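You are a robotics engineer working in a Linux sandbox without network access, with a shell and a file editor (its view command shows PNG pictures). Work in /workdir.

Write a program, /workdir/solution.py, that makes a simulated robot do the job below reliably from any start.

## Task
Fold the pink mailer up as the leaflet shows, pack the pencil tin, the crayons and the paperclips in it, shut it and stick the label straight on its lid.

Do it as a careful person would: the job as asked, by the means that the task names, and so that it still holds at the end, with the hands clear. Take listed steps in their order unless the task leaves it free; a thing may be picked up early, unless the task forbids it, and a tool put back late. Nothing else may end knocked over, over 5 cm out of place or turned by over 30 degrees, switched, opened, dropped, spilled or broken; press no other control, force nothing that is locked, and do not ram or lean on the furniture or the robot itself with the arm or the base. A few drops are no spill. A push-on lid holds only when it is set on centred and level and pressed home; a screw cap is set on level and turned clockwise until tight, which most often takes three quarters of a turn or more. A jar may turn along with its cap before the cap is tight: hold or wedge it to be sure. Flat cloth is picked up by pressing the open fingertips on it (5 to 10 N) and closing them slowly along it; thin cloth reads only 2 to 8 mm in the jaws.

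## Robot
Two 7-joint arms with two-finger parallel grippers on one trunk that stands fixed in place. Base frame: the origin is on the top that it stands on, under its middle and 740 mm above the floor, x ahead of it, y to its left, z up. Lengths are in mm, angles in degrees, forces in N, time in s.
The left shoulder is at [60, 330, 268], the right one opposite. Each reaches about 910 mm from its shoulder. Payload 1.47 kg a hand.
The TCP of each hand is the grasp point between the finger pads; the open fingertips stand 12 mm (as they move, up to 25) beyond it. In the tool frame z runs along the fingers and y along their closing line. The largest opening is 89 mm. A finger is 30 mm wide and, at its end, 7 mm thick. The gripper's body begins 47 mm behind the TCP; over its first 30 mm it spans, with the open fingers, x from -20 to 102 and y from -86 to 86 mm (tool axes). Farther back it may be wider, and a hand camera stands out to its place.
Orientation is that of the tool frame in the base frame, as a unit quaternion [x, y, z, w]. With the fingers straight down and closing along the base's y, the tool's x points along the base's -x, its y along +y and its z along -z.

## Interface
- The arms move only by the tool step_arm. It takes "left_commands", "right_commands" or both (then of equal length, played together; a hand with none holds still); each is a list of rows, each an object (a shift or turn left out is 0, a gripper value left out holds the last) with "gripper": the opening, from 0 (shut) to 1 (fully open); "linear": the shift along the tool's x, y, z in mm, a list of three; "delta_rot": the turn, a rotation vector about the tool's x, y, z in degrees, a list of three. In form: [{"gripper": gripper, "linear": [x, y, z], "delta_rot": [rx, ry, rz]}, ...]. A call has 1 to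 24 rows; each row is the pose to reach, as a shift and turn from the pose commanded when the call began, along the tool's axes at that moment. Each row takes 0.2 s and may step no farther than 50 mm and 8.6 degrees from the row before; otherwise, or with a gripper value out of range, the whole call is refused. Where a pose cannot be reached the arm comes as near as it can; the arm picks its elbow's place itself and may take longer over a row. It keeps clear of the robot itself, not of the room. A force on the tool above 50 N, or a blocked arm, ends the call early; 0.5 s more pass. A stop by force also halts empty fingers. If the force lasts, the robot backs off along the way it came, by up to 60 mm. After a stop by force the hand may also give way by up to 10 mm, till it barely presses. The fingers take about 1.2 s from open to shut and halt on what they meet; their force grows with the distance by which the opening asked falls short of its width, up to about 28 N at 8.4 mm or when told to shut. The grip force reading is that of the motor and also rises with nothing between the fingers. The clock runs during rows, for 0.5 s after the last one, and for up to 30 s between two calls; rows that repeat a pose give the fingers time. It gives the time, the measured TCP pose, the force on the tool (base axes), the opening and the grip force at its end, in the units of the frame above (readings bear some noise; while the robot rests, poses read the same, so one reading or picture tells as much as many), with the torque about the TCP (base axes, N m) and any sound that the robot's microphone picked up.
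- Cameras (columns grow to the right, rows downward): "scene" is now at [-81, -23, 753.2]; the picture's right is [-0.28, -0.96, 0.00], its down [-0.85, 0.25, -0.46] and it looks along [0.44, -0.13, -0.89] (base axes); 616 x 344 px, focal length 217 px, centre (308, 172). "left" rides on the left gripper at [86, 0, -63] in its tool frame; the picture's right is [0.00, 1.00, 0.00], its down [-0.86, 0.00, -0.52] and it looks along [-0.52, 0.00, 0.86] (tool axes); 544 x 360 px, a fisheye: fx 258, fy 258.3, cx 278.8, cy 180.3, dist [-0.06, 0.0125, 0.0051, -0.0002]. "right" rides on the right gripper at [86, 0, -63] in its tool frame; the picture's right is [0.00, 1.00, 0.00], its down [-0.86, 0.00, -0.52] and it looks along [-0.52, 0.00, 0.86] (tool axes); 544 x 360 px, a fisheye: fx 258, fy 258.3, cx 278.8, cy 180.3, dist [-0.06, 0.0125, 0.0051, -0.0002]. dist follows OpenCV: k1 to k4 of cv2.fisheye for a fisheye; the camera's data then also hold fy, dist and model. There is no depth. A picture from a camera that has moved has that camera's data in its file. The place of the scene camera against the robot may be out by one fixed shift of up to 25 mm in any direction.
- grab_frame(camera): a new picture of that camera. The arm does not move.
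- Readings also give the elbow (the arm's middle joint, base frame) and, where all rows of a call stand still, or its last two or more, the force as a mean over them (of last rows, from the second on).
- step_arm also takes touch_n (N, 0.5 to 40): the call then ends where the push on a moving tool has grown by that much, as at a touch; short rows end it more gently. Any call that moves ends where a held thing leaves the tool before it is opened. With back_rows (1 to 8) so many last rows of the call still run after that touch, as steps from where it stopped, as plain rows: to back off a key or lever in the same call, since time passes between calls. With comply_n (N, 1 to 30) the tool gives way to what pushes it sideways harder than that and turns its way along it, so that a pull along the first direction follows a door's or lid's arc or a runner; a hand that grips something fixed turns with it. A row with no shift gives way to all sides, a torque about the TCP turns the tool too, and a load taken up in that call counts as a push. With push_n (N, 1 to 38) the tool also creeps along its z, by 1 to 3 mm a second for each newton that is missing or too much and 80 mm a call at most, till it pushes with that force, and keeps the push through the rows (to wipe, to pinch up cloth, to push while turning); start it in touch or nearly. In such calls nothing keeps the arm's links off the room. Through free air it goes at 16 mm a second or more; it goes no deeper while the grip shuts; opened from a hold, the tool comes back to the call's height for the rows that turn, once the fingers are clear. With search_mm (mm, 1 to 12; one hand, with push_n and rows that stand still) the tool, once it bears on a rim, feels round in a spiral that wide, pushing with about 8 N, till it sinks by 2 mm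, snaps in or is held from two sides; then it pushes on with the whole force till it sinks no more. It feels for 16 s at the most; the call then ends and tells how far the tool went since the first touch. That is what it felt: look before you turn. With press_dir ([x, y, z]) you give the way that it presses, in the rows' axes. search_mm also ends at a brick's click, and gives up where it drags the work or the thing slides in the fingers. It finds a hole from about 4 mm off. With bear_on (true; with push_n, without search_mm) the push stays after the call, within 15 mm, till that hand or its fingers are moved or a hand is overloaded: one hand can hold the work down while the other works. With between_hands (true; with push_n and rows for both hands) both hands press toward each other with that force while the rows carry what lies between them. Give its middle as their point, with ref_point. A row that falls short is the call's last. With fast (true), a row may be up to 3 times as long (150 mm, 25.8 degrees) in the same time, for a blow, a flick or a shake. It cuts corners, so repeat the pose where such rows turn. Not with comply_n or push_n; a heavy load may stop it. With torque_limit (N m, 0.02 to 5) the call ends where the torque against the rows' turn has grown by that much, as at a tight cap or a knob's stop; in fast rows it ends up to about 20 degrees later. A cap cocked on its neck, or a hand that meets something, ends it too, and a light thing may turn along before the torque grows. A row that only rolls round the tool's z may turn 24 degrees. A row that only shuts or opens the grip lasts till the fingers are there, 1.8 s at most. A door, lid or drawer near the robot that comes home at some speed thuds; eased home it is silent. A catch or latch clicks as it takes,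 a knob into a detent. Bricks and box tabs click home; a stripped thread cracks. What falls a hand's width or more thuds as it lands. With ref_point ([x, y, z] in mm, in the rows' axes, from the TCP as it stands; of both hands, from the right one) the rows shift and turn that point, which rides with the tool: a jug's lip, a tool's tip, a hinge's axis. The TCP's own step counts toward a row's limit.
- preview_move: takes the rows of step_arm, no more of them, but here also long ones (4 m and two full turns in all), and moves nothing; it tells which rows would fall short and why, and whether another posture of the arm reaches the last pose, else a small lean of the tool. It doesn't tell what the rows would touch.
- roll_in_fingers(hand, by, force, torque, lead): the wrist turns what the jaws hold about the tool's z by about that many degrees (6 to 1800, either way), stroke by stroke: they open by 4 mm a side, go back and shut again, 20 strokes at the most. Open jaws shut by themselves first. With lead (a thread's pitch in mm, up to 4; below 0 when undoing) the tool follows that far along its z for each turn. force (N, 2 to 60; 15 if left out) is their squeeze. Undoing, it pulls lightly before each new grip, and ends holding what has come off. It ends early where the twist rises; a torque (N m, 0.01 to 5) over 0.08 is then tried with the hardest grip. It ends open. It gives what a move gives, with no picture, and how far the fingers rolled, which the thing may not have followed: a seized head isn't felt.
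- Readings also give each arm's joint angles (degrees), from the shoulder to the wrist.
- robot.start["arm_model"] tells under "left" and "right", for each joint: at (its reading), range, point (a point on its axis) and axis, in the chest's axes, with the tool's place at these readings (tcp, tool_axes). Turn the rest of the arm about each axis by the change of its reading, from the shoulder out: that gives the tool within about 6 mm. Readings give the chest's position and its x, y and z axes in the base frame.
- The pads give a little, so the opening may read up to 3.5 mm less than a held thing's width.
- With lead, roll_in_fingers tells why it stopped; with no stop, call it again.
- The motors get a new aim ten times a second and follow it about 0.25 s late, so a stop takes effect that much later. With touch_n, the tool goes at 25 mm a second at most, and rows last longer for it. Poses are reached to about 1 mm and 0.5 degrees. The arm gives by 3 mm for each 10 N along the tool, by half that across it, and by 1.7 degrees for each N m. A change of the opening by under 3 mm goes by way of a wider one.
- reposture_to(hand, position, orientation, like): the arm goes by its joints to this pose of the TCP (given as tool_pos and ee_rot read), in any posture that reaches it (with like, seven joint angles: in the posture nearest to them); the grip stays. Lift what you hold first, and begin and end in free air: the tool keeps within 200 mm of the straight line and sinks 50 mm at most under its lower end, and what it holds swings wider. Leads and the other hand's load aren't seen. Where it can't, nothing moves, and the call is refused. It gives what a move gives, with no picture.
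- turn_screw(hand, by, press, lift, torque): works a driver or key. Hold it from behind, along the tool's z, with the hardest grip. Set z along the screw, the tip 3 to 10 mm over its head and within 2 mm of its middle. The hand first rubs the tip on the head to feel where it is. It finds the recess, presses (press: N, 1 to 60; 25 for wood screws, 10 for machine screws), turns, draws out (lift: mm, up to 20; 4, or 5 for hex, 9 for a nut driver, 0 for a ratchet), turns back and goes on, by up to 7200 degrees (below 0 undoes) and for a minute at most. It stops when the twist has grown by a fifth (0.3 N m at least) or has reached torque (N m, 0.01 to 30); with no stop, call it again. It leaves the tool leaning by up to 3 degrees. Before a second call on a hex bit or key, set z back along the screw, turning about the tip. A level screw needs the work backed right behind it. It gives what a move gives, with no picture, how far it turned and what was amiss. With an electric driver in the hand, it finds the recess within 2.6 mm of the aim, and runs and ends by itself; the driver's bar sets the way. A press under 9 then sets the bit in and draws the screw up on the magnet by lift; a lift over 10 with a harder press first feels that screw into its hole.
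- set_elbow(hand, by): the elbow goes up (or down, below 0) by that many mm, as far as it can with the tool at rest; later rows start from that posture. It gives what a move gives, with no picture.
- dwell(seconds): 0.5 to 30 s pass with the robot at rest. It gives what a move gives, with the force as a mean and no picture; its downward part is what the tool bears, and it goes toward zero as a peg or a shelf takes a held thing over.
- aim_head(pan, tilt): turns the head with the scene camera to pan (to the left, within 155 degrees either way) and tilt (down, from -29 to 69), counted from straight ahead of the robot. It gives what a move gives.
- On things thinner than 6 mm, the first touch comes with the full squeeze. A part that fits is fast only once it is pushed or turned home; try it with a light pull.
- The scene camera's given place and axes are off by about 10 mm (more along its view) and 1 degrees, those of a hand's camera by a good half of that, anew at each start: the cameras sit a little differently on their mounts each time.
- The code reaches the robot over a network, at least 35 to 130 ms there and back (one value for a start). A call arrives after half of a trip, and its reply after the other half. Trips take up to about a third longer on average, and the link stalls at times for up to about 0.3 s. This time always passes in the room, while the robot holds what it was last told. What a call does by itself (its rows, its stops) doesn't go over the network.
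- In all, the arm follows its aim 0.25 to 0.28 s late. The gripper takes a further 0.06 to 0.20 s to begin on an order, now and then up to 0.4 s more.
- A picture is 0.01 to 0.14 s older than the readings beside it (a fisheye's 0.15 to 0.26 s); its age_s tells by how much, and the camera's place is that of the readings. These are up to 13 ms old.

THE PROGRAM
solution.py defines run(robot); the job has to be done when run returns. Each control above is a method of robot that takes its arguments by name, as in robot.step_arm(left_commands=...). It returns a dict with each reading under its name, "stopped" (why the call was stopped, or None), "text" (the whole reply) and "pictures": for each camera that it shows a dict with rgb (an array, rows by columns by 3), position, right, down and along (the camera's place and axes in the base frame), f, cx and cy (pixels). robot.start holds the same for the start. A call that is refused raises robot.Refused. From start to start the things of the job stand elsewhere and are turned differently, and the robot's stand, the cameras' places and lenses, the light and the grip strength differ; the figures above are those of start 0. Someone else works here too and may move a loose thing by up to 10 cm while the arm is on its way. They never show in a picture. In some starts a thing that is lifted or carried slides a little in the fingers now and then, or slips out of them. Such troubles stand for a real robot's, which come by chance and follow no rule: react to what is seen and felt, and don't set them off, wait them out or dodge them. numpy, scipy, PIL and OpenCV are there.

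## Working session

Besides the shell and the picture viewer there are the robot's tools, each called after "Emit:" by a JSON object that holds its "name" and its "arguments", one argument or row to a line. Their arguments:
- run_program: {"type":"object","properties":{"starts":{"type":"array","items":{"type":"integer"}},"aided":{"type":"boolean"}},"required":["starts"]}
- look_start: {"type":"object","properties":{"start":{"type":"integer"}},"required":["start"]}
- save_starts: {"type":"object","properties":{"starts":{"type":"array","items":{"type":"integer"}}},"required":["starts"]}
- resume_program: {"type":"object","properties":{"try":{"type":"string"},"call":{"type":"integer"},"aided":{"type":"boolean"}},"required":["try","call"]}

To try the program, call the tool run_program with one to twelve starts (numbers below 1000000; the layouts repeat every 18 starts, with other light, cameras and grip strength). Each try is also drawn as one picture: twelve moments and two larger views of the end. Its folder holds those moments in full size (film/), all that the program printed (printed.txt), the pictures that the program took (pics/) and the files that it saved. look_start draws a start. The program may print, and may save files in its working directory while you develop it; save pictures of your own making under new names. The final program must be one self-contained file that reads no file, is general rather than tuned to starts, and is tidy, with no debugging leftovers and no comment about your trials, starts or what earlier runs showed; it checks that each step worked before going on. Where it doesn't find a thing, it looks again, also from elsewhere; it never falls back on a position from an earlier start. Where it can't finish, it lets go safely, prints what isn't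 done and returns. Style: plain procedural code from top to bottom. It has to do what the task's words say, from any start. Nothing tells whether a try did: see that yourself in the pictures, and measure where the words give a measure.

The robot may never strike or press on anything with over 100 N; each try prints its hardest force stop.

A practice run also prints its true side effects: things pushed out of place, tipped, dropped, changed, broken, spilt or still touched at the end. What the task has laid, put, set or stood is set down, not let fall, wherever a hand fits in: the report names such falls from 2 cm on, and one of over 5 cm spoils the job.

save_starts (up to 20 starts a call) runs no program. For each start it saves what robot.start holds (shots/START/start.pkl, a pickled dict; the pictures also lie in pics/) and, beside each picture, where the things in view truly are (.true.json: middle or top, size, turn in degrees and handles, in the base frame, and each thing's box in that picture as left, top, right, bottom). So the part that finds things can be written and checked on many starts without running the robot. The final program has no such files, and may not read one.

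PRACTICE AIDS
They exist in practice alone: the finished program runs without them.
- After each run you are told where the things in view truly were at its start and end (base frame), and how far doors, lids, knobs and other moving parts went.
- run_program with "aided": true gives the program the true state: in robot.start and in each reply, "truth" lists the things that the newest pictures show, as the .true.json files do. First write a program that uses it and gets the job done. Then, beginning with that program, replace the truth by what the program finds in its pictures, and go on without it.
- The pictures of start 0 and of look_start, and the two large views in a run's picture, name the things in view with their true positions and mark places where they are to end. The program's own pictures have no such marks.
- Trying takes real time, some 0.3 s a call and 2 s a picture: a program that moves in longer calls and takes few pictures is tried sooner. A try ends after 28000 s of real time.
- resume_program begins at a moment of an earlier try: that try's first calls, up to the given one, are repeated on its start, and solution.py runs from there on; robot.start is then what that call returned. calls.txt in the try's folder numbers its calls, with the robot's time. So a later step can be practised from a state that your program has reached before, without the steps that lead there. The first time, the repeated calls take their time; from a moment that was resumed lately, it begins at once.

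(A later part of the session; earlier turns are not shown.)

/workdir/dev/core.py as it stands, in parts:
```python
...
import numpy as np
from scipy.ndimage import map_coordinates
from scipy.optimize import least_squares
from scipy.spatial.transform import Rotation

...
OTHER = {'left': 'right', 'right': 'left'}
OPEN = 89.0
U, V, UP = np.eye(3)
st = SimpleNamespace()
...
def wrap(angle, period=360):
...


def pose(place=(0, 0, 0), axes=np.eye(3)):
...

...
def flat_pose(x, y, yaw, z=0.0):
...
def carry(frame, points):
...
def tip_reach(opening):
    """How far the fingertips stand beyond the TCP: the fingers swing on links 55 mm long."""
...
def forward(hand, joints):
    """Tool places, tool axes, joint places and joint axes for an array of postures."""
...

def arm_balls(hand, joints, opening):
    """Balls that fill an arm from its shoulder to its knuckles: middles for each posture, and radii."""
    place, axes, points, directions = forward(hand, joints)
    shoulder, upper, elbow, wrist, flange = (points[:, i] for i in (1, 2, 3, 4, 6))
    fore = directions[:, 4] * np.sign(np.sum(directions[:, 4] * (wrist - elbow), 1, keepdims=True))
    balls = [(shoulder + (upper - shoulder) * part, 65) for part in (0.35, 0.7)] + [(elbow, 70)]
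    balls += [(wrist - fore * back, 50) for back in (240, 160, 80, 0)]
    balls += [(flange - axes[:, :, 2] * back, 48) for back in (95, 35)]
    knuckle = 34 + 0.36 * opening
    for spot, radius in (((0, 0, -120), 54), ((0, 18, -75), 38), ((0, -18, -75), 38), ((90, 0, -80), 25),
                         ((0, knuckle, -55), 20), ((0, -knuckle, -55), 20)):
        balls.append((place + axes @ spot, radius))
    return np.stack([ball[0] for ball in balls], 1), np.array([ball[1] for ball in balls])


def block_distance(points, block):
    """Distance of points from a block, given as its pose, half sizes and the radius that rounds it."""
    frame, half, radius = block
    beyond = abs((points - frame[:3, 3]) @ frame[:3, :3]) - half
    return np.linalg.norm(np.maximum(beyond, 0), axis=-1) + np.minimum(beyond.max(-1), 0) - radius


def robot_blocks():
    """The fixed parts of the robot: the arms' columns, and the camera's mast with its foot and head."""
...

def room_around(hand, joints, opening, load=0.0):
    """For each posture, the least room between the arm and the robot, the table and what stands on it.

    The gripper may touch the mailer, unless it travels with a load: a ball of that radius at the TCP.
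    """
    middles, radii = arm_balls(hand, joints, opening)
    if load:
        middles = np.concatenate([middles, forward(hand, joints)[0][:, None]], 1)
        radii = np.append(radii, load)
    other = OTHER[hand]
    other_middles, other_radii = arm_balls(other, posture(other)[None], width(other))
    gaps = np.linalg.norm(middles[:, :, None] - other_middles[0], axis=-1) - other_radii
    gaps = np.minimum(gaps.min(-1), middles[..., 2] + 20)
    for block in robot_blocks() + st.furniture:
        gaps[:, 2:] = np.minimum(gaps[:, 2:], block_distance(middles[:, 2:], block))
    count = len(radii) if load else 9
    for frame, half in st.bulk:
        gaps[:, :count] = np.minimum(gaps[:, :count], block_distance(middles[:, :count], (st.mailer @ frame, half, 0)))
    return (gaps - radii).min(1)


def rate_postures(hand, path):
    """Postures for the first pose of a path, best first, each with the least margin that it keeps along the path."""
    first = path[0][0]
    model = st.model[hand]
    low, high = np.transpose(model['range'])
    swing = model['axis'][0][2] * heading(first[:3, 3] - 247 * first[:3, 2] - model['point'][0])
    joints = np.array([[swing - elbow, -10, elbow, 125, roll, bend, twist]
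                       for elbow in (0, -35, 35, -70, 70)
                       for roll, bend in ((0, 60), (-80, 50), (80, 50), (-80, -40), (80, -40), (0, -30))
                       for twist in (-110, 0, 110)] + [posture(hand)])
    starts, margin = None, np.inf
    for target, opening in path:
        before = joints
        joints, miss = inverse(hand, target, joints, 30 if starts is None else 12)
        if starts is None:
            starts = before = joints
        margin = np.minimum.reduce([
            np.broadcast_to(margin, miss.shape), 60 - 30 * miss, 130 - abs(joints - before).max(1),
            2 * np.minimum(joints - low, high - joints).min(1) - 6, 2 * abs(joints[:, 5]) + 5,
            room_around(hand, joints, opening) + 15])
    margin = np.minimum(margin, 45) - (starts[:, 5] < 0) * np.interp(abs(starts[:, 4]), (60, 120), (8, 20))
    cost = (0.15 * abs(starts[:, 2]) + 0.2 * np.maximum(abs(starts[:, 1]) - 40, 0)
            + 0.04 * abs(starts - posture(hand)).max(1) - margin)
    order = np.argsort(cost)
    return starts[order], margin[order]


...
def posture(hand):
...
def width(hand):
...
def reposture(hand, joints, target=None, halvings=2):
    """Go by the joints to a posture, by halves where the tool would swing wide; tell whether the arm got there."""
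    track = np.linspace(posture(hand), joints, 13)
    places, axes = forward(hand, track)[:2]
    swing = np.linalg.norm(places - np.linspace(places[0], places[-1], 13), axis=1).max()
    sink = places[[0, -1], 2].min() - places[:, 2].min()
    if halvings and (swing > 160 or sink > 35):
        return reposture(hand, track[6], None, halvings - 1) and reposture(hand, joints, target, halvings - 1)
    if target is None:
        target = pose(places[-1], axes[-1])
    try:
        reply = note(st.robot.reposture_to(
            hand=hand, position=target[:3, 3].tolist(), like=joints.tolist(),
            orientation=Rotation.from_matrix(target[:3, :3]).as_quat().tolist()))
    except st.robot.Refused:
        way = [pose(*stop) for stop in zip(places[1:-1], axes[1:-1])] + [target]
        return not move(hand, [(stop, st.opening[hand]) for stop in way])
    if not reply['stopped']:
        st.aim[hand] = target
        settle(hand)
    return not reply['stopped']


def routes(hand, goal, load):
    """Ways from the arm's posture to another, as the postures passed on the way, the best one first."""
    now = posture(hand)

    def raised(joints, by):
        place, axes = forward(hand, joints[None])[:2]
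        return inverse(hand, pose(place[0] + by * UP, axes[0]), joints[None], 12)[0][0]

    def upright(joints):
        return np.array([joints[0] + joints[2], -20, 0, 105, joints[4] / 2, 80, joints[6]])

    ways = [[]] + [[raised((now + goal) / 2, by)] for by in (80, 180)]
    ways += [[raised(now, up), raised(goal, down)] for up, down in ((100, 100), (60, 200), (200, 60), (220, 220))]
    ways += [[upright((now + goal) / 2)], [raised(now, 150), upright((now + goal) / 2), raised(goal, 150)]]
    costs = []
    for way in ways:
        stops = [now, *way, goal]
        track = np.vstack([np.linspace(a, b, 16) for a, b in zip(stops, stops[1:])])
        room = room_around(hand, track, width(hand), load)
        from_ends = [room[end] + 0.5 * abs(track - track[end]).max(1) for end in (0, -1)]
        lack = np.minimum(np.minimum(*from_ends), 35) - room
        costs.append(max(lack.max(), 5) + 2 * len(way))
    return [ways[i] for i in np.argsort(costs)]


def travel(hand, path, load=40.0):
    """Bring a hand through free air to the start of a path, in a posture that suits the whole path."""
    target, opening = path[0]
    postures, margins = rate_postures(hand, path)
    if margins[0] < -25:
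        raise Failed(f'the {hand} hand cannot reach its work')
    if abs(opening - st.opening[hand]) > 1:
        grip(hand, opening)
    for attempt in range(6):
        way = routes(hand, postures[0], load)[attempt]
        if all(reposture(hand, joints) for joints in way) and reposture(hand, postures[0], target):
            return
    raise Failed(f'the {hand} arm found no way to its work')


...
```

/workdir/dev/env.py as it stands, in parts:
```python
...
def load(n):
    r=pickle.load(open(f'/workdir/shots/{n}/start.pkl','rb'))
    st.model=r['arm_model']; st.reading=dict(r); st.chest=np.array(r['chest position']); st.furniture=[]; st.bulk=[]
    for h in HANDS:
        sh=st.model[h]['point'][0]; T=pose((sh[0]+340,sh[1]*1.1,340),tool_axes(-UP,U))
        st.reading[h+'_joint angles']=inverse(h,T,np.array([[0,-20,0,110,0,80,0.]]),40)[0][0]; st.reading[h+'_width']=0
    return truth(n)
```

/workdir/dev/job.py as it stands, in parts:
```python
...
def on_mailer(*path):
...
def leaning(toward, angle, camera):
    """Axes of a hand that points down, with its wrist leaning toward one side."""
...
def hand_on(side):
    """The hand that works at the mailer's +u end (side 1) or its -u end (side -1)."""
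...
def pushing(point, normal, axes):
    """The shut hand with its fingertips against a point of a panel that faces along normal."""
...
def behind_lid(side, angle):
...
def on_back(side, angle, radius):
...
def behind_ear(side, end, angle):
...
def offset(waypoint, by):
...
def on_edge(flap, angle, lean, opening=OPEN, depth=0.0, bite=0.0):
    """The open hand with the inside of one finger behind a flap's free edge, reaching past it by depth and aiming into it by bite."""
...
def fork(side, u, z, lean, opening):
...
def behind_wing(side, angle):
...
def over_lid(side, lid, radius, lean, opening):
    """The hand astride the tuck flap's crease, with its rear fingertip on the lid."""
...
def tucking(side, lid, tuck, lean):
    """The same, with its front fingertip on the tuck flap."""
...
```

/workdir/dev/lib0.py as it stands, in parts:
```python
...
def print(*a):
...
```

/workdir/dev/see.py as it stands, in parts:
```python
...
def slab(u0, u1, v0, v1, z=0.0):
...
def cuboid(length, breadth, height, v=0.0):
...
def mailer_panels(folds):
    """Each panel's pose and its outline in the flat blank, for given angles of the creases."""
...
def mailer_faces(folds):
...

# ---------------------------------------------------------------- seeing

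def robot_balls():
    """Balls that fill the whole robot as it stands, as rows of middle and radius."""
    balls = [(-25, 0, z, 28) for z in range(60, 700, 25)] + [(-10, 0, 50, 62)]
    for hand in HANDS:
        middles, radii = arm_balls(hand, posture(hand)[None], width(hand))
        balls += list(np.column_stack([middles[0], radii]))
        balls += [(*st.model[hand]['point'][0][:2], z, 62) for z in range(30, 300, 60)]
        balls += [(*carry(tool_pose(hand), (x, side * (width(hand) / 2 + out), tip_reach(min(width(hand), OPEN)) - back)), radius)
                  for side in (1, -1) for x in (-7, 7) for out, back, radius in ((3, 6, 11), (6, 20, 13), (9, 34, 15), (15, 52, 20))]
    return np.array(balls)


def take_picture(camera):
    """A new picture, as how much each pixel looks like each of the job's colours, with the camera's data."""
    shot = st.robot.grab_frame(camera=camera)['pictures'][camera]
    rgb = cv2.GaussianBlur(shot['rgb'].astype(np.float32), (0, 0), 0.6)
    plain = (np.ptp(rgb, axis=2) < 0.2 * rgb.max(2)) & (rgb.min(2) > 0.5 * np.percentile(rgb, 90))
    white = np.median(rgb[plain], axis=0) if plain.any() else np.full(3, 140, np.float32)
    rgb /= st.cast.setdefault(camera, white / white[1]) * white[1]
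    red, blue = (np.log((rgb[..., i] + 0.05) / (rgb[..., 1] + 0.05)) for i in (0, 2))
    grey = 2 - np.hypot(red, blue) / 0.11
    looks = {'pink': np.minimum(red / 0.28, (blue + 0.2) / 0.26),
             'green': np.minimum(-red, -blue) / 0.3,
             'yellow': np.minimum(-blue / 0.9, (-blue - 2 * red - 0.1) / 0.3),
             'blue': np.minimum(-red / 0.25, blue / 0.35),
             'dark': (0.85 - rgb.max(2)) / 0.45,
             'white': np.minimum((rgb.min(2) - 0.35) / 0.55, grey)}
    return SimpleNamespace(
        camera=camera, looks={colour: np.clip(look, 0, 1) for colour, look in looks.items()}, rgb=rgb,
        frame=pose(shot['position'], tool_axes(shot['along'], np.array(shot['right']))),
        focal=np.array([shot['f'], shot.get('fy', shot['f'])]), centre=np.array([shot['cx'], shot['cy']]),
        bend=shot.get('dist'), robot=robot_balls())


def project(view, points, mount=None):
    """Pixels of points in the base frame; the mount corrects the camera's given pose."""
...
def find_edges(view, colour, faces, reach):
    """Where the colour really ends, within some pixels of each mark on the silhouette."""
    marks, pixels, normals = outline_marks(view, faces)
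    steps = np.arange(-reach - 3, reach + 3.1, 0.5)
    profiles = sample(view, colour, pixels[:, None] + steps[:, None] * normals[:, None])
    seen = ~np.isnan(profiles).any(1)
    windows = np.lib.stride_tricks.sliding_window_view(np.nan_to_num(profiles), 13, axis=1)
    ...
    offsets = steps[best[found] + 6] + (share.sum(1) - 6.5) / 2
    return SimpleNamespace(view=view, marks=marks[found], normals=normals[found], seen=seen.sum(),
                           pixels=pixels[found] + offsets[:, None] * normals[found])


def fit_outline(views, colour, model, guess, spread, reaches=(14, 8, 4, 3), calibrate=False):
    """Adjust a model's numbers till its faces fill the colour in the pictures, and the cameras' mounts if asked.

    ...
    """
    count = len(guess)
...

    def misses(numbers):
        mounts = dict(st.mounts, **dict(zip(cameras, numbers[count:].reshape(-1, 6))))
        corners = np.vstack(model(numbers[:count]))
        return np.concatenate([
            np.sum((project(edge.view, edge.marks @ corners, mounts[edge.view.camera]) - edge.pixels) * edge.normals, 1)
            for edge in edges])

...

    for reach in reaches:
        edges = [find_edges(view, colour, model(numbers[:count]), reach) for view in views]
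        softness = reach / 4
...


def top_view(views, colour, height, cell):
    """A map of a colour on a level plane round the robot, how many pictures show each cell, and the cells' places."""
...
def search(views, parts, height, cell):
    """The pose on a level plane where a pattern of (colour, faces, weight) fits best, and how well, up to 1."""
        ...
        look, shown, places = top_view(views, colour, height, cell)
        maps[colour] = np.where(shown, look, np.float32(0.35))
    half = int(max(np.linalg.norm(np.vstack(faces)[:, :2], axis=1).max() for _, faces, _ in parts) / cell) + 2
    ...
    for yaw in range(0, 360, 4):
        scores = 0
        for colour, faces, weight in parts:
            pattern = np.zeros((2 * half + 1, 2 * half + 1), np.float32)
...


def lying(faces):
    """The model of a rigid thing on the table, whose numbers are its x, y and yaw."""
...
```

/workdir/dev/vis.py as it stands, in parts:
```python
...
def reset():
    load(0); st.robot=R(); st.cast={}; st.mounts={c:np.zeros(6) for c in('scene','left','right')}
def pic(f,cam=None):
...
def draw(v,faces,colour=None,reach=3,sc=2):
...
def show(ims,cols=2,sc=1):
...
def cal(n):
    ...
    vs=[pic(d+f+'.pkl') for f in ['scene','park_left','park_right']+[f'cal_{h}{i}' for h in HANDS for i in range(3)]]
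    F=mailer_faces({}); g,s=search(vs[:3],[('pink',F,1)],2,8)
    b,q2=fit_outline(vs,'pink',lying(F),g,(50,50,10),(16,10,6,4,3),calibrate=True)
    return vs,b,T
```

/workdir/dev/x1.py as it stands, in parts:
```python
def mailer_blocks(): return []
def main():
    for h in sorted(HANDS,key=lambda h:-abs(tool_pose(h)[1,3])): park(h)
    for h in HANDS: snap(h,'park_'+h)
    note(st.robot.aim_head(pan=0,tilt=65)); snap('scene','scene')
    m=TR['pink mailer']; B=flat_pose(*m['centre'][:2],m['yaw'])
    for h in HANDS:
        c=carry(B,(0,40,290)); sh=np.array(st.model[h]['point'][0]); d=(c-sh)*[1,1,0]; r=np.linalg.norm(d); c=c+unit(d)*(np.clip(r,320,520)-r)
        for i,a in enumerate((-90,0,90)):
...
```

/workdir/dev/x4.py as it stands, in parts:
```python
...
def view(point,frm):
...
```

View /workdir/pics/a.png

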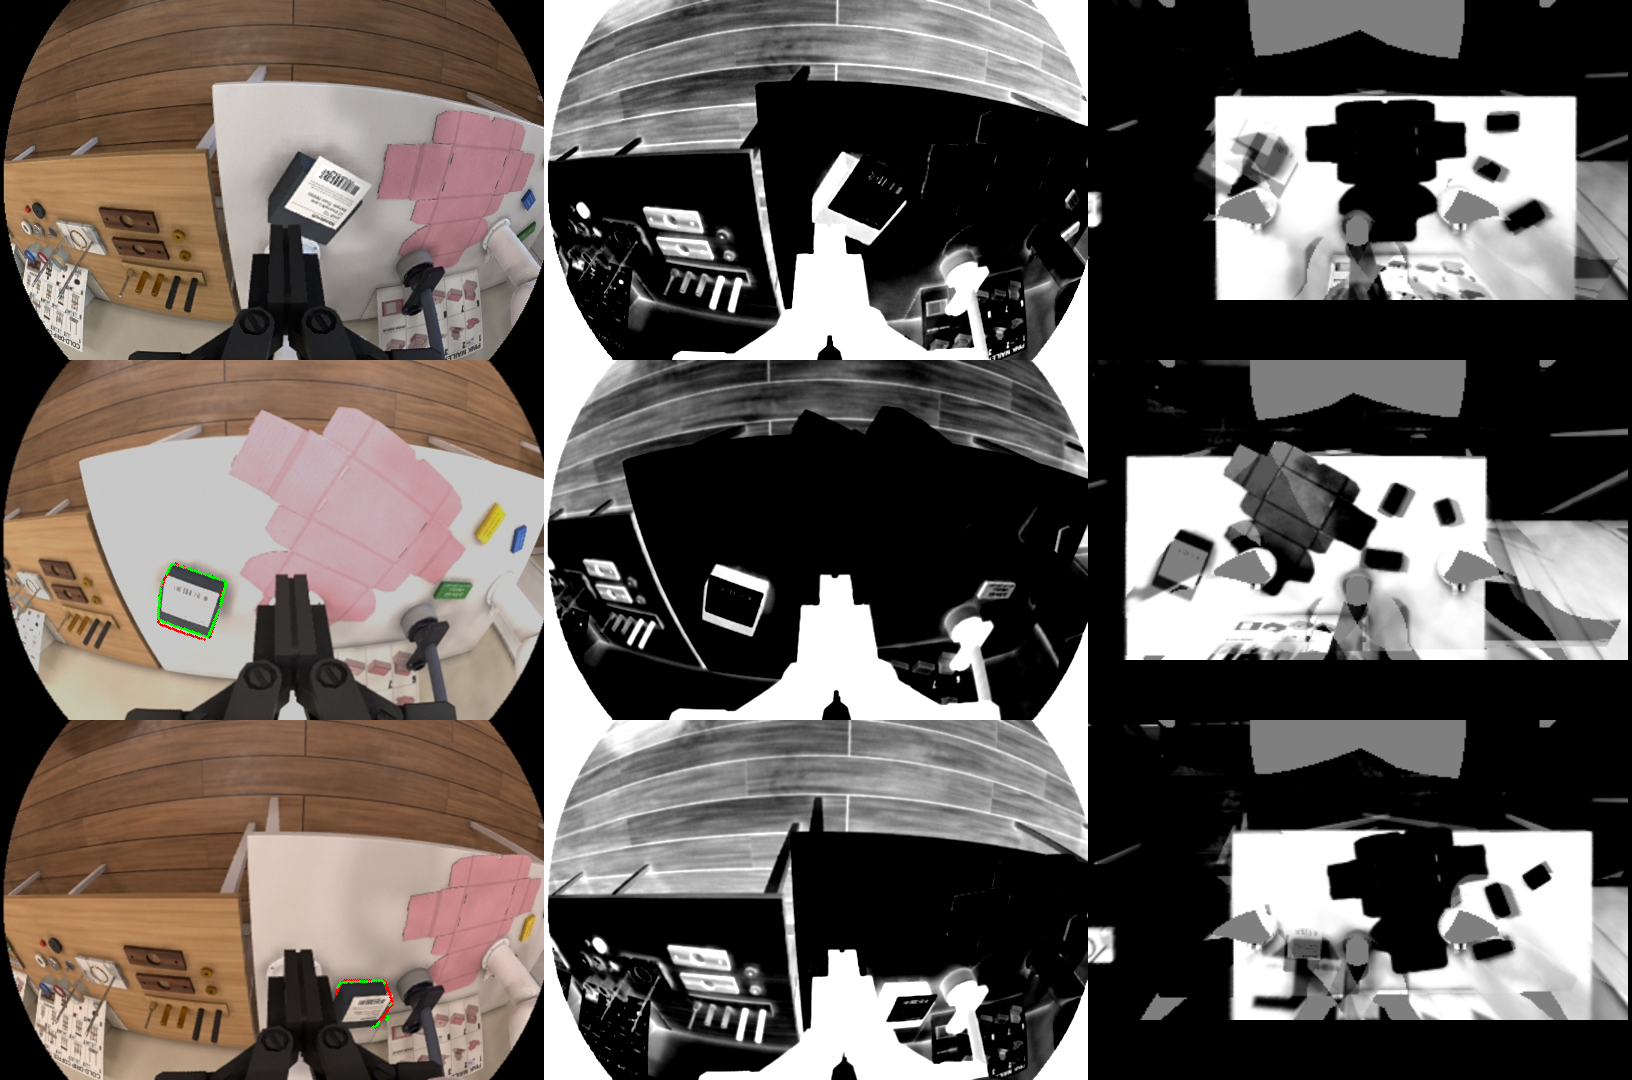

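```bash
cd /workdir && cat > /tmp/v4.py <<'E'
import sys; sys.path.insert(0,'/workdir/dev')
from vis import *
LB=[slab(-50,50,-50,50,75)]; ims=[]
for n in range(12):
    vs,b,T=cal(n); t=T['label']; g=np.array([*t['centre'][:2],t['yaw']]); F=flat_pose(*g)
    m=lambda x:[carry(F,f) for f in cuboid(x[0],x[2]-x[1],x[3],(x[1]+x[2])/2)]
    a,q=fit_outline(vs[1:],'dark',m,(120,-26,85,75),(10,10,10,1),(8,5,3)); print(n,a,round(q,2),[k for k in T if 'mailer' not in k and k not in('label','crayons','paperclips','pencil tin')])
    v=vs[1]; c=np.int32(project(v,carry(F,(0,20,60)))*3); im=draw(v,m(a),'dark',sc=3); im=np.pad(im,((200,200),(200,200),(0,0))); ims.append(im[c[1]:c[1]+400,c[0]:c[0]+400])
    p=np.int32(project(v,carry(F,(0,60,75)))); print('   ',v.rgb[p[1],p[0]]*100)
show(ims,4,0.9)
E
python /tmp/v4.py; grep -h -o '"name": "label feeder[^}]*' shots/*/pics/*.true.json | head -2; python - <<'E'
import pickle,glob
for f in glob.glob('/workdir/runs/05[0-4]*/*.pkl'):
    if 'log' in f: continue
    T=pickle.load(open(f,'rb'))[2]
    if 'label feeder' in T: print(T['label feeder'],T['label']); break
E
```

```text
0 [117.1 -16.2  91.9  73.3] 0.66 ['label feeder']
    [33.4 36.5 41.5]
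1 [120.6 -17.1  93.4  72.7] 0.52 []
    [50.9 52.1 53.1]
2 [119.9 -15.6  89.9  72.6] 0.62 ['label feeder']
    [34.5 37.7 41.4]
3 [114.4 -17.7  86.6  75.2] 0.54 []
    [31.6 32.9 35.7]
4 [118.3 -17.   87.5  74.7] 0.78 []
    [37.9 40.4 43.6]
5 [120.6 -17.1  90.7  72.2] 0.67 ['label feeder']
    [31.1 33.8 37.3]
6 [119.4 -18.2  89.8  73.7] 0.61 []
    [30.2 33.1 35.5]
7 [119.6 -18.4  87.6  73.3] 0.68 ['label feeder']
    [33.2 33.5 33.5]
8 [117.4 -19.   92.   73. ] 0.64 []
    [29.2 29.5 29.3]
9 [119.4 -15.   91.9  72.8] 0.59 ['label feeder']
    [34.1 36.1 40.6]
10 [118.5 -17.4  90.4  73. ] 0.62 ['label feeder']
    [34.7 37.8 41.1]
11 [118.8 -18.7  88.   73.8] 0.73 ['label feeder']
    [31.4 33.6 37. ]
"name": "label feeder", "centre": [175.0, 568.0, 38.0], "size": [120.0, 118.0, 75.0], "yaw": 82.0, "tilt": 0, "foot_top_z": [0.0, 75.0], "box": [340, -95, 519, 51]
"name": "label feeder", "centre": [175.0, 568.0, 38.0], "size": [120.0, 118.0, 75.0], "yaw": 82.0, "tilt": 0, "foot_top_z": [0.0, 75.0]
{'name': 'label feeder', 'centre': [296.0, 271.0, 38.0], 'size': [120.0, 118.0, 75.0], 'yaw': 62.0, 'tilt': 0, 'foot_top_z': [0.0, 75.0], 't': 25.8} {'name': 'label', 'centre': [325.0, 255.0, 75.0], 'size': [100.0, 100.0, 0.0], 'yaw': 62.0, 'tilt': 0, 'foot_top_z': [74.0, 76.0], 't': 25.8}
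```

View /workdir/pics/a.png

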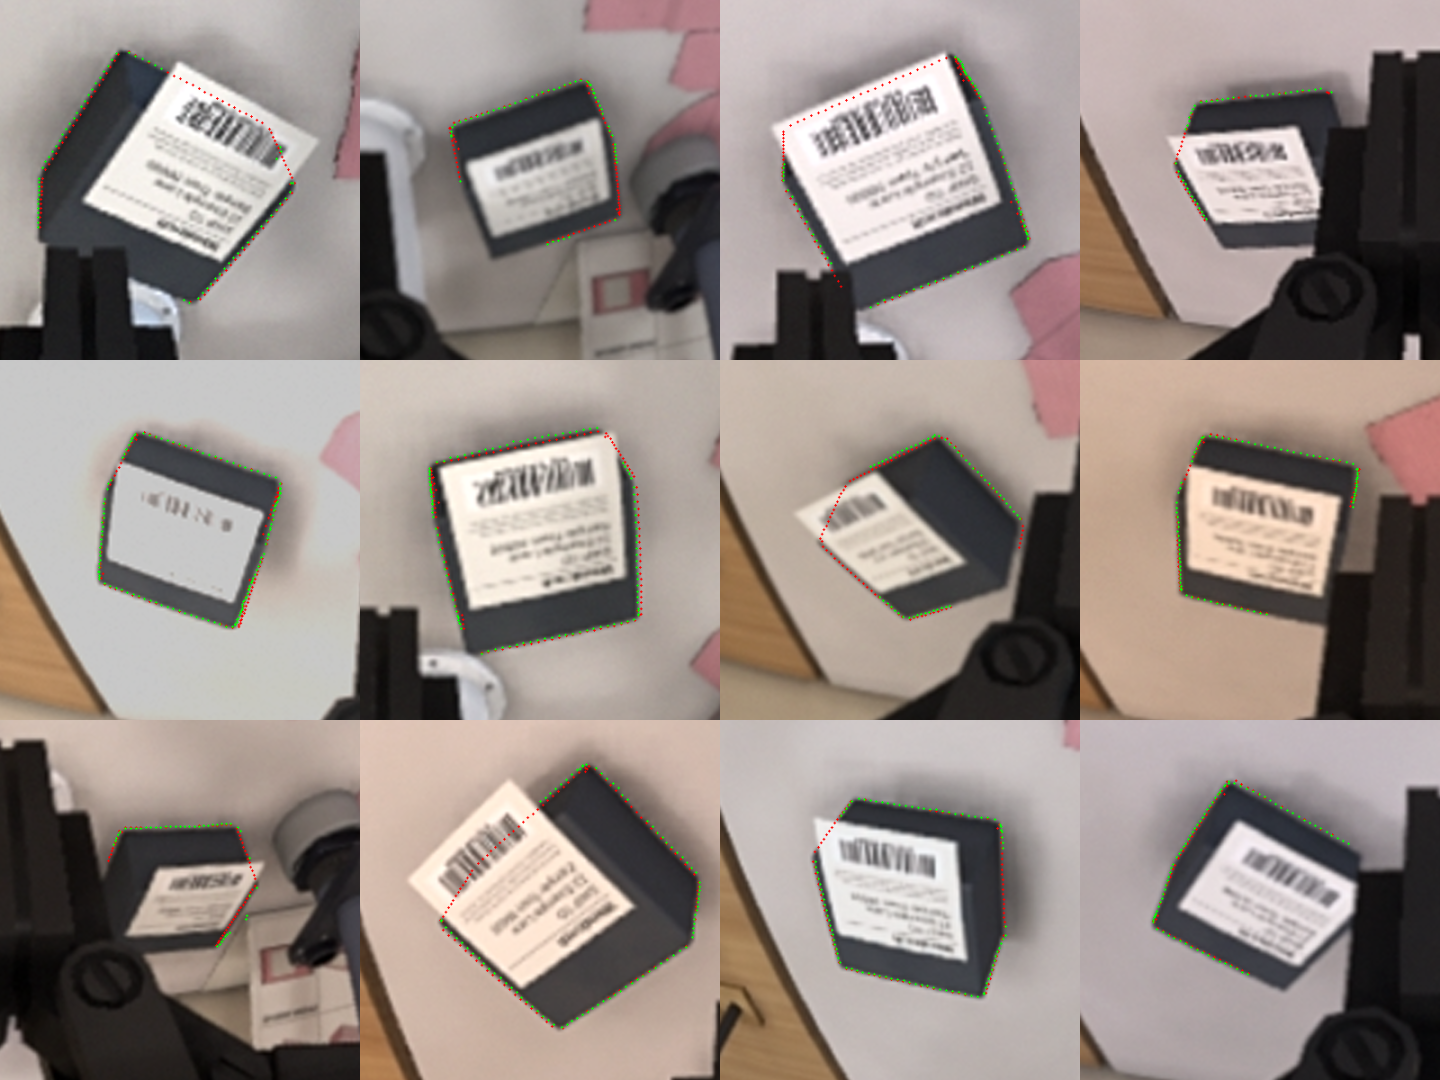

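```bash
cd /workdir && python - <<'E'
s=open('dev/see.py').read()
a=s.index("    plain = (np.ptp"); b=s.index("    return SimpleNamespace(\n        camera=camera")
s=s[:a]+'''    plain = (np.ptp(rgb, axis=2) < 0.22 * rgb.max(2)) & (rgb.min(2) > 0.45 * np.percentile(rgb, 90))
    if camera not in st.casts:
        unclipped = rgb[plain & (rgb.max(2) < 0.93 * np.percentile(rgb, 99))]
        st.casts[camera] = np.median(unclipped / unclipped[:, 1:2], axis=0)
    rgb /= st.casts[camera] * (np.median(rgb[plain, 1]) if plain.mean() > 0.03 else np.percentile(rgb, 90))
    red, blue = (np.log((rgb[..., i] + 0.05) / (rgb[..., 1] + 0.05)) for i in (0, 2))
    rosy = red[(red > 0.06) & (blue > 0) & (rgb.max(2) > 0.4)]
    looks = {'pink': np.minimum(red / np.clip(np.median(np.append(rosy, 0.3)), 0.1, 0.3), (blue + 0.2) / 0.26),
             'green': np.minimum(-red, -blue) / 0.3,
             'yellow': np.minimum(-blue / 0.9, (-blue - 2 * red - 0.1) / 0.3),
             'blue': np.minimum(-red / 0.25, blue / 0.35),
             'dark': np.minimum((0.78 - rgb.max(2)) / 0.35, 1.7 - (red - blue) / 0.2),
             'white': np.minimum((rgb.min(2) - 0.35) / 0.55, 2 - np.hypot(red, blue) / 0.11)}
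'''+s[b:]
s=s.replace("def fit_outline(views, colour, model,","def fit_outline(views, model,")
s=s.replace("till its faces fill the colour in the pictures,","till its faces, listed by colour, match the pictures,")
s=s.replace("corners = np.vstack(model(numbers[:count]))","corners = {colour: np.vstack(faces) for colour, faces in model(numbers[:count]).items()}")
s=s.replace("""            np.sum((project(edge.view, edge.marks @ corners, mounts[edge.view.camera]) - edge.pixels) * edge.normals, 1)
            for edge in edges])""","""            np.sum((project(edge.view, edge.marks @ corners[edge.colour], mounts[edge.view.camera]) - edge.pixels)
                   * edge.normals, axis=1) for edge in edges])""")
s=s.replace("edges = [find_edges(view, colour, model(numbers[:count]), reach) for view in views]","edges = [find_edges(view, *part, reach) for part in model(numbers[:count]).items() for view in views]")
s=s.replace("SimpleNamespace(view=view, marks","SimpleNamespace(view=view, colour=colour, marks")
a=s.index("def lying")
s=s[:a]+'''def lying(shape):
    """The model of a rigid thing on the table, whose numbers are its x, y and yaw."""
    return lambda numbers: {colour: [carry(flat_pose(*numbers), face) for face in faces] for colour, faces in shape.items()}


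def find_table(views):
    """The edges of the white top that the robot stands on, as rows of outward normal and offset."""
    look, _, places = top_view(views, 'white', 0, 4)
    patches, _ = label_patches(cv2.morphologyEx(np.uint8(look > 0.5), cv2.MORPH_OPEN, np.ones((11, 11), np.uint8)))
    near = np.unique(patches[np.linalg.norm(places, axis=-1) < 350])
    return ConvexHull(places[np.isin(patches, near[near > 0]), :2]).equations


def table_room(points):
    """How far points lie inside the table's edges."""
    return -(np.asarray(points)[..., :2] @ st.table[:, :2].T + st.table[:, 2]).max(-1)


LABEL = {'white': [slab(-50, 50, -50, 50, 75)], 'dark': cuboid(119, 108, 73.5, 37)}


def find_label(views):
    rim = [slab(-59, 59, 52, 91), slab(-59, -52, -25, 52), slab(52, 59, -25, 52)]
    guess, _ = search(views, [('white', LABEL['white'], 0.4), ('dark', rim, 0.6)], 75, 5)
    return max((fit_outline(views, lying(LABEL), guess + (0, 0, turn), (30, 30, 20), (8, 5, 3)) for turn in (0, 90, 180, 270)),
               key=lambda fit: fit[1])
'''
s=s.replace("maps[colour] = np.where(shown, look, np.float32(0.35))","maps[colour] = np.where(shown, look, np.float32(0.35))")
s=s.replace("        scores = 0\n","        scores = -np.float32(table_room(places) < 0)\n")
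open('dev/see.py','w').write(s)
s=open('dev/core.py').read()
s=s.replace("from scipy.ndimage import map_coordinates","from scipy.ndimage import label as label_patches, map_coordinates").replace("from scipy.spatial.transform","from scipy.spatial import ConvexHull\nfrom scipy.spatial.transform")
open('dev/core.py','w').write(s)
s=open('dev/vis.py').read()
s=s.replace("st.cast=","st.casts=").replace("fit_outline(vs,'pink',lying(F),","fit_outline(vs,lying({'pink':F}),").replace("    F=mailer_faces({}); g,s","    st.table=find_table(vs[:3]); F=mailer_faces({}); g,s").replace("    return vs,b,T","    st.table=find_table(vs[:3]); st.q=q2\n    return vs,b,T")
open('dev/vis.py','w').write(s)
E
./b core see job dbg x5
cat > /tmp/v3.py <<'E'
import sys; sys.path.insert(0,'/workdir/dev')
from vis import *
ims=[]
for n in range(12):
    vs,b,T=cal(n); t=T['pink mailer']; s=f"{n} {np.r_[b[:2]-t['centre'][:2],wrap(b[2]-t['yaw'])]} {st.q:.2f}"
    t0=time.time(); a,q=find_label(vs[:3]); t1=time.time()
    t=T['label']; e=lambda a:np.r_[a[:2]-t['centre'][:2],wrap(a[2]-t['yaw'])]
    print(s,f'{q:.2f}',e(a),round(t1-t0,1),300+table_room([(300,y) for y in (-200,0,200)]))
    if n in (4,): ims+=[vs[3].raw[:,:,::-1],vs[3].looks['pink'],vs[1].looks['pink']]
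show(ims,3)
E
python /tmp/v3.py
```

```text
19:58:10
0 [0.7 0.9 0.6] 0.98 0.65 [-1.   1.4 -0.6] 1.7 [426. 426. 426.]
1 [-0.2 -0.3 -0.2] 0.97 0.64 [-0.5 -1.7  1.8] 1.6 [426.  426.  425.2]
2 [ 0.6 -0.5  0.4] 0.96 0.74 [ 0.1 -1.1 -0.4] 1.5 [426. 426. 426.]
3 [-0.3 -0.5 -0.3] 0.98 0.07 [ 97.3 -91.4   7.5] 1.7 [426.  425.5 424.4]
4 [ 0.2 -0.8  0.1] 0.89 0.85 [ 2.6 -1.4 -0.9] 1.7 [426. 426. 426.]
5 [1.2 0.3 0.1] 0.96 0.74 [1.4 2.1 0.4] 1.7 [426. 426. 426.]
6 [0.2 2.  0.3] 0.95 0.61 [ 0.6 -0.3 -0.8] 2.6 [426. 426. 426.]
7 [0.1 1.7 0.1] 0.97 0.83 [ 1.8 -0.4  0.6] 1.7 [426. 426. 426.]
8 [ 1.  -1.  -0.3] 0.95 0.60 [-0.3 -2.   0.6] 1.7 [378. 378. 378.]
9 [-0.3 -0.8 -0.3] 0.96 0.66 [ 0.2 -1.9  0.7] 1.7 [425.6 425.6 424.5]
10 [0.5 0.4 0. ] 0.98 0.64 [ 1.8 -1.5 -0.5] 1.7 [426. 426. 426.]
11 [ 0.9 -0.6  0.2] 0.96 0.92 [2.4 0.  0.6] 1.6 [426. 426. 426.]
```

View /workdir/pics/a.png

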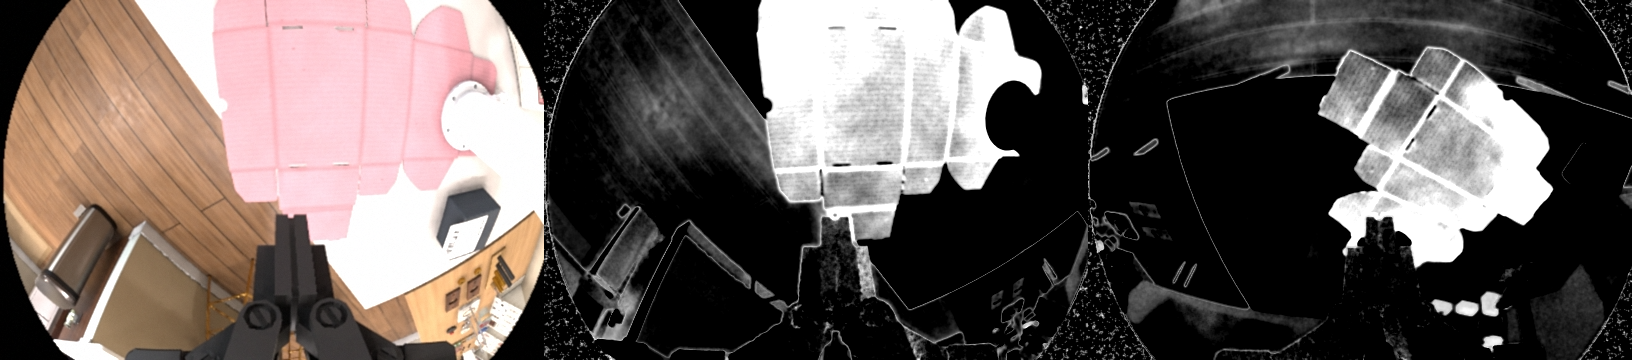

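```bash
cd /workdir && python - <<'E'
s=open('dev/core.py').read()
a=s.index("def arm_balls"); b=s.index("def block_distance")
s=s[:a]+'''def arm_balls(hand, joints):
    """Balls that fill an arm from its shoulder to its wrist: middles for each posture, and radii."""
    _, axes, points, directions = forward(hand, joints)
    shoulder, upper, elbow, wrist, flange = (points[:, i] for i in (1, 2, 3, 4, 6))
    fore = directions[:, 4] * np.sign(np.sum(directions[:, 4] * (wrist - elbow), 1, keepdims=True))
    balls = [(shoulder + (upper - shoulder) * part, 65) for part in (0.35, 0.7)] + [(elbow, 70)]
    balls += [(wrist - fore * back, 50) for back in (240, 160, 80, 0)]
    balls += [(flange - axes[:, :, 2] * back, 48) for back in (95, 35)]
    return np.stack([ball[0] for ball in balls], 1), np.array([ball[1] for ball in balls])


def hand_balls(frames, opening):
    """Balls that fill a gripper with its camera and fingers: middles for each pose, and radii."""
    half, tip = opening / 2, tip_reach(min(opening, OPEN))
    balls = np.array([(0, 0, -120, 54), (90, 0, -80, 25)] + [
        (x, side * y, z, radius) for side in (1, -1) for x, y, z, radius in (
            (0, 18, -75, 38), (0, 30 + 0.8 * half, -55, 20), (0, half + 12, tip - 46, 19),
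            (7, half + 6, tip - 24, 13), (-7, half + 6, tip - 24, 13), (8, half + 3, tip - 7, 9), (-8, half + 3, tip - 7, 9))])
    return np.array([carry(frame, balls[:, :3]) for frame in frames]), balls[:, 3]


def limb_balls(hand, joints):
    """Both of these together, for the gripper's present opening."""
    arm = arm_balls(hand, joints)
    gripper = hand_balls([pose(*stop) for stop in zip(*forward(hand, joints)[:2])], width(hand))
    return np.concatenate([arm[0], gripper[0]], 1), np.concatenate([arm[1], gripper[1]])


'''+s[b:]
a=s.index("def room_around"); b=s.index("def rate_postures")
s=s[:a]+'''def room(balls, blocks, other=None):
    """For each set of balls, its least distance from some blocks and from the other arm."""
    middles, radii = balls
    gaps = np.min([block_distance(middles, block) for block in blocks], axis=0)
    if other:
        others, sizes = limb_balls(other, posture(other)[None])
        gaps = np.minimum(gaps, (np.linalg.norm(middles[:, :, None] - others[0], axis=-1) - sizes).min(-1))
    return (gaps - radii).min(1)


def arm_room(hand, joints):
    """For each posture, the arm's least distance from the table, from what stands on it and from the rest of the robot."""
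    middles, radii = arm_balls(hand, joints)
    table = pose(-100 * UP), (1000, 1000, 90), 0
    blocks = [table, *robot_blocks(), *st.blocks.values(), *mailer_blocks()]
    return room((middles[:, 2:], radii[2:]), blocks, OTHER[hand])


def hand_room(path, blocks):
    return min(room(hand_balls([target], opening), blocks)[0] for target, opening in path)


'''+s[b:]
s=s.replace("room_around(hand, joints, opening) + 15])","arm_room(hand, joints) + 15])").replace("    for target, opening in path:\n        before = joints","    for target, _ in path:\n        before = joints")
s=s.replace('''        room = room_around(hand, track, width(hand), load)
        from_ends = [room[end] + 0.5 * abs(track - track[end]).max(1) for end in (0, -1)]
        lack = np.minimum(np.minimum(*from_ends), 35) - room
''','''        places, axes = forward(hand, track)[:2]
        blocks = [*robot_blocks(), *st.blocks.values(), *mailer_blocks()]
        gaps = np.minimum.reduce([
            arm_room(hand, track), room(hand_balls(map(pose, places, axes), width(hand)), blocks, OTHER[hand]),
            room(((places + axes[:, :, 2] * 20)[:, None], load), blocks, OTHER[hand]), places[:, 2] - load - 20])
        from_ends = [gaps[end] + 0.5 * abs(track - track[end]).max(1) for end in (0, -1)]
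        lack = np.minimum(np.minimum(*from_ends), 35) - gaps
''').replace("def travel(hand, path, load=40.0)","def travel(hand, path, load=20.0)")
open('dev/core.py','w').write(s)
s=open('dev/see.py').read()
a=s.index("        middles, radii = arm_balls"); b=s.index("    return np.array(balls)")
s=s[:a]+'''        middles, radii = limb_balls(hand, posture(hand)[None])
        balls += list(np.column_stack([middles[0], radii + 3]))
        balls += [(*st.model[hand]['point'][0][:2], z, 62) for z in range(30, 300, 60)]
'''+s[b:]
s=s.replace('''

# ---------------------------------------------------------------- seeing''','''

def mailer_blocks():
    return [(st.mailer @ frame @ pose((outline.max(0) + outline.min(0)) / 2), np.ptp(outline, axis=0) / 2, 2)
            for frame, outline in mailer_panels(st.folds) if carry(frame, outline)[:, 2].max() > 10]


# ---------------------------------------------------------------- seeing''')
open('dev/see.py','w').write(s)
E
sed -i 's/st.furniture=\[\]; st.bulk=\[\]/st.blocks={}; st.folds={}; st.mailer=pose()/' dev/env.py
./b core see job dbg x5
cat > /tmp/k.py <<'E'
import sys; sys.path.insert(0,'/workdir/dev')
from env import *
load(0)
for h,q in (('left',-100),('right',-100)): st.reading[h+'_joint angles']=np.array([q,0,0,120,0,80,0.])
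def work(s):
    f=-s; hold=lambda spot,ax:on_mailer(pushing(np.array([*spot,3.]),UP,ax))
    flap=lambda side:SimpleNamespace(frame=flat_pose(side*183,0,side*90),length=82,base=75,camera=-side)
    B=lambda b,**k:dict(front=85,back=b,**k); box={(n,e):90 for n in('ears','outer','ridge','inner') for e in(1,-1)}
    return [('hflap',s,B(30),hold((s*176,-15),leaning(s*U,30,-V))),('rback',f,B(20),[behind_lid(f,a) for a in (24,60,100,138)]),('crease',f,B(0),[on_back(f,56,246),on_back(f,100,246),on_back(f,156,66)])]+\
     [(n,e,B(80),p) for e in (s,f) for n,p in (('ear',[offset(behind_ear(e,1,-35),(e*45,15,10))]+[behind_ear(e,k,a) for k,a in((1,-35),(1,60),(1,153),(-1,0),(-1,150))]),('prise',[on_edge(flap(e),0,4)]),('fork',[fork(e,275,60,45,64),fork(e,110,58,45,64),fork(e,110,14,0,11)]))]+\
     [('wing',e,{**B(90),**box},[offset(behind_wing(e,0),(e*60,40,60))]+[behind_wing(e,a) for a in (0,80,170)]) for e in (s,f)]+\
     [('shut',e,{**B(90),**box,'lid':90},[offset(over_lid(e,0,108,-38,62),(0,35,10)),tucking(e,20,113,-2),tucking(e,62,113,20)]) for e in (s,f)]
for g in eval(sys.argv[1]):
    st.mailer=flat_pose(*g); s=1 if st.mailer[1,3]*st.mailer[1,0]>0 else -1; out=[]
    for n,e,st.folds,p in work(s):
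        q,m=rate_postures(hand_on(e),p); out.append(f"{n}{min(m[0],15+hand_room(p,robot_blocks())):3.0f}{'f' if q[0,5]<0 else ' '}")
    print(f'{str(g):18}',' '.join(out))
E
python /tmp/k.py "[(x,y,90) for x in (345,365,385) for y in (-1,-70,-125,-160,-200,-240)]+[(365,y,a) for y in (-125,-190) for a in (70,80,100,110)]+[(x,y,-90) for x in (150,200,260,330) for y in (-1,-100,-150)]"
```

```text
20:05:46
(345, -1, 90)      hflap 42  rback 22f crease 45  ear-10f prise 29  fork 45  ear-10f prise 29  fork 45  wing 17  wing 16  shut 45  shut 45 
(345, -70, 90)     hflap 40  rback 26  crease 45  ear  8f prise 24  fork 35  ear  0  prise 40  fork 45  wing 29  wing  1  shut 27  shut 20 
(345, -125, 90)    hflap 43  rback 37  crease 21  ear 21f prise 24  fork 23  ear  8  prise 42  fork 45  wing 39  wing  0f shut 13  shut  8 
(345, -160, 90)    hflap 45  rback 42  crease 17  ear 25f prise 27  fork 27  ear 19  prise 44  fork 45  wing 45  wing  0f shut  8f shut  0 
(345, -200, 90)    hflap 45  rback 39  crease 14  ear 22  prise 31  fork 30  ear 33  prise 45  fork 45  wing 45  wing  5  shut 12f shut-12 
(345, -240, 90)    hflap 45  rback 25f crease 22  ear 34  prise 37  fork 36  ear 45  prise 45  fork 45  wing 45  wing 18  shut  7f shut  0 
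(365, -1, 90)      hflap 45  rback 25f crease 41  ear -1f prise 36  fork 45  ear -1f prise 36  fork 45  wing 23  wing 22  shut 45  shut 45 
(365, -70, 90)     hflap 45  rback 30  crease 45  ear 14f prise 31  fork 44  ear  0  prise 42  fork 45  wing 30  wing  9  shut 28  shut 28 
(365, -125, 90)    hflap 45  rback 45  crease 30  ear 22f prise 32  fork 24  ear 13  prise 44  fork 45  wing 45  wing  3  shut 14  shut 19 
(365, -160, 90)    hflap 45  rback 45  crease 35  ear 25f prise 34  fork 44  ear 24  prise 45  fork 45  wing 45  wing  5  shut  8f shut  7 
(365, -200, 90)    hflap 45  rback 45  crease 22  ear 27  prise 38  fork 29  ear 36  prise 45  fork 45  wing 45  wing 12  shut 14f shut  0 
(365, -240, 90)    hflap 45  rback 42  crease 28  ear 39  prise 44  fork 31  ear 45  prise 45  fork 45  wing 45  wing 22  shut  7f shut -0 
(385, -1, 90)      hflap 45  rback 25f crease 45  ear  8f prise 43  fork 45  ear  8f prise 43  fork 45  wing 29  wing 28  shut 45  shut 45 
(385, -70, 90)     hflap 45  rback 32  crease 45  ear 20f prise 39  fork 45  ear  7  prise 44  fork 45  wing 32  wing 15  shut 30  shut 33 
(385, -125, 90)    hflap 45  rback 45  crease 41  ear 25f prise 40  fork 33  ear 19  prise 45  fork 45  wing 45  wing 11  shut 17  shut 21 
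(385, -160, 90)    hflap 45  rback 45  crease 45  ear 23  prise 42  fork 45  ear 28  prise 45  fork 45  wing 45  wing 13  shut 11  shut  9 
(385, -200, 90)    hflap 45  rback 45  crease 33  ear 33  prise 45  fork 45  ear 40  prise 45  fork 45  wing 45  wing 19  shut  5f shut  5 
(385, -240, 90)    hflap 45  rback 45  crease 34  ear 44  prise 45  fork 45  ear 45  prise 45  fork 45  wing 45  wing 28  shut  8f shut  0 
(365, -125, 70)    hflap 25f rback 39  crease 45  ear-41f prise 25f fork 23  ear 45  prise 45  fork 45  wing -3f wing 45  shut 41  shut 45 
(365, -125, 80)    hflap 33  rback 42  crease 44  ear  4f prise 25f fork 35  ear 25  prise 45  fork 45  wing 25  wing 36  shut 25  shut 37 
(365, -125, 100)   hflap 45  rback 36  crease 13  ear 31  prise 45  fork 45  ear 14  prise 38  fork 28  wing 45  wing-17f shut 10  shut -9 
(365, -125, 110)   hflap 45  rback 26f crease -4f ear 45  prise 45  fork 34  ear 18  prise 45  fork  5  wing 45  wing-1318  shut -0f shut  4 
(365, -190, 70)    hflap 24  rback 45  crease 45  ear -2f prise 22f fork 24  ear 45  prise 45  fork 45  wing 22  wing 45  shut 22f shut 44 
(365, -190, 80)    hflap 42  rback 38  crease 42  ear 19f prise 22  fork 26  ear 39  prise 45  fork 45  wing 41  wing 37  shut 13f shut 23 
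(365, -190, 100)   hflap 45  rback 25f crease 14  ear 45  prise 45  fork 45  ear 26  prise 43  fork 38  wing 45  wing  9  shut  8f shut -2 
(365, -190, 110)   hflap 45  rback 43  crease 12  ear 45  prise 45  fork 41  ear 14f prise 45  fork 25  wing 44  wing 10  shut  4f shut  4 
(150, -1, -90)     hflap-46f rback-13f crease 44  ear-2305  prise -1f fork-1215f ear-2168  prise -1f fork-1247f wing-2098f wing-2147f shut  6  shut  6 
(150, -100, -90)   hflap-65f rback-15f crease 45  ear-4573f prise-77f fork-902f ear-12  prise 25f fork-1635f wing-64f wing-1802  shut 16  shut-10 
(150, -150, -90)   hflap-30f rback-28  crease 27  ear-5097f prise-33f fork-49f ear -5  prise 25f fork-663f wing-106f wing-776f shut -3  shut-36 
(200, -1, -90)     hflap -2f rback -6f crease 45  ear-1795f prise  7f fork-1543f ear-1770f prise  7f fork-1584f wing-1577f wing-1643f shut 42  shut 43 
(200, -100, -90)   hflap-45f rback 19f crease 44  ear-2639f prise-30f fork-20f ear-17f prise 25f fork-90f wing-951f wing-1971f shut 13  shut  4 
(200, -150, -90)   hflap-21f rback 13  crease 36  ear-1119f prise-12f fork-44f ear -6f prise 21  fork-15f wing-1979f wing-533f shut  0  shut  0 
(260, -1, -90)     hflap 16f rback  6f crease 45  ear-11f prise 25f fork -5f ear-11f prise 25f fork -4f wing-1376f wing-1388f shut 44  shut 44 
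(260, -100, -90)   hflap 15f rback 24f crease 45  ear-40f prise 21f fork  5f ear  3  prise 20  fork -4f wing-2477f wing-157f shut 16  shut 17 
(260, -150, -90)   hflap 25f rback 34  crease 45  ear-53f prise 25f fork  0  ear  9f prise 34  fork -5f wing-2077f wing -7f shut  0  shut 13 
(330, -1, -90)     hflap 26f rback 24f crease 45  ear 28  prise 36  fork 25  ear 28  prise 36  fork 24  wing-18f wing-18f shut 45  shut 45 
(330, -100, -90)   hflap 25  rback 29  crease 45  ear 17  prise 25f fork 20  ear 17f prise 39  fork 25f wing-48f wing  1f shut 19  shut 39 
(330, -150, -90)   hflap 30  rback 43  crease 45  ear 13  prise 33  fork 23  ear 21f prise 42  fork 25f wing-17f wing 11f shut  5  shut 38 
```

```bash
cd /workdir && sed -i 's/for n,e,st.folds,p in work(s):/for n,e,st.folds,p in work(s)[int(sys.argv[2]):]:/' /tmp/k.py && python /tmp/k.py "[(x,y,a) for x in (310,355) for y in (-1,-50,-100,-150,-200) for a in (65,72,79,86)]" 9
```

```text
(310, -1, 65)      wing-2517f wing 37  shut 19  shut 20 
(310, -1, 72)      wing-1556f wing 45  shut 12  shut 25 
(310, -1, 79)      wing-41f wing 32  shut 13  shut 34 
(310, -1, 86)      wing -3f wing 15  shut 35  shut 44 
(310, -50, 65)     wing-1198f wing 38  shut 23  shut 33 
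(310, -50, 72)     wing-66f wing 36  shut 22  shut 40 
(310, -50, 79)     wing-24f wing 27  shut 38  shut 45 
(310, -50, 86)     wing 10f wing  7  shut 44  shut 33 
(310, -100, 65)    wing-78f wing 41  shut 31  shut 45 
(310, -100, 72)    wing-53  wing 39  shut 45  shut 45 
(310, -100, 79)    wing-14f wing 20  shut 35  shut 34 
(310, -100, 86)    wing 18  wing  0f shut 24  shut 15 
(310, -150, 65)    wing-58  wing 45  shut 43  shut 45 
(310, -150, 72)    wing-21  wing 40  shut 30  shut 30 
(310, -150, 79)    wing 17  wing 17  shut 19  shut 16 
(310, -150, 86)    wing 29  wing -1f shut 18f shut  0 
(310, -200, 65)    wing-17  wing 45  shut 17f shut 26 
(310, -200, 72)    wing 15  wing 42  shut 20f shut 23 
(310, -200, 79)    wing 34  wing 20  shut 21f shut  1 
(310, -200, 86)    wing 45  wing  1  shut 14f shut -4 
(355, -1, 65)      wing-3101f wing 45  shut 11  shut 26 
(355, -1, 72)      wing-104f wing 38  shut 12  shut 30 
(355, -1, 79)      wing-13f wing 45  shut 32  shut 35 
(355, -1, 86)      wing 10  wing 31  shut 45  shut 45 
(355, -50, 65)     wing-751f wing 45  shut 17  shut 37 
(355, -50, 72)     wing-26f wing 40  shut 38  shut 43 
(355, -50, 79)     wing  3f wing 38  shut 45  shut 45 
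(355, -50, 86)     wing 18  wing 21  shut 40  shut 45 
(355, -100, 65)    wing-47f wing 45  shut 43  shut 45 
(355, -100, 72)    wing-10f wing 43  shut 44  shut 45 
(355, -100, 79)    wing 13  wing 37  shut 34  shut 44 
(355, -100, 86)    wing 29  wing 13  shut 24  shut 22 
(355, -150, 65)    wing-27f wing 45  shut 44  shut 45 
(355, -150, 72)    wing 12  wing 45  shut 29  shut 45 
(355, -150, 79)    wing 27  wing 35  shut 19  shut 28 
(355, -150, 86)    wing 40  wing 12  shut 12f shut 15 
(355, -200, 65)    wing  8  wing 45  shut 23f shut 45 
(355, -200, 72)    wing 21  wing 45  shut 18f shut 34 
(355, -200, 79)    wing 41  wing 37  shut 21f shut 19 
(355, -200, 86)    wing 45  wing 18  shut 16f shut  5 
```

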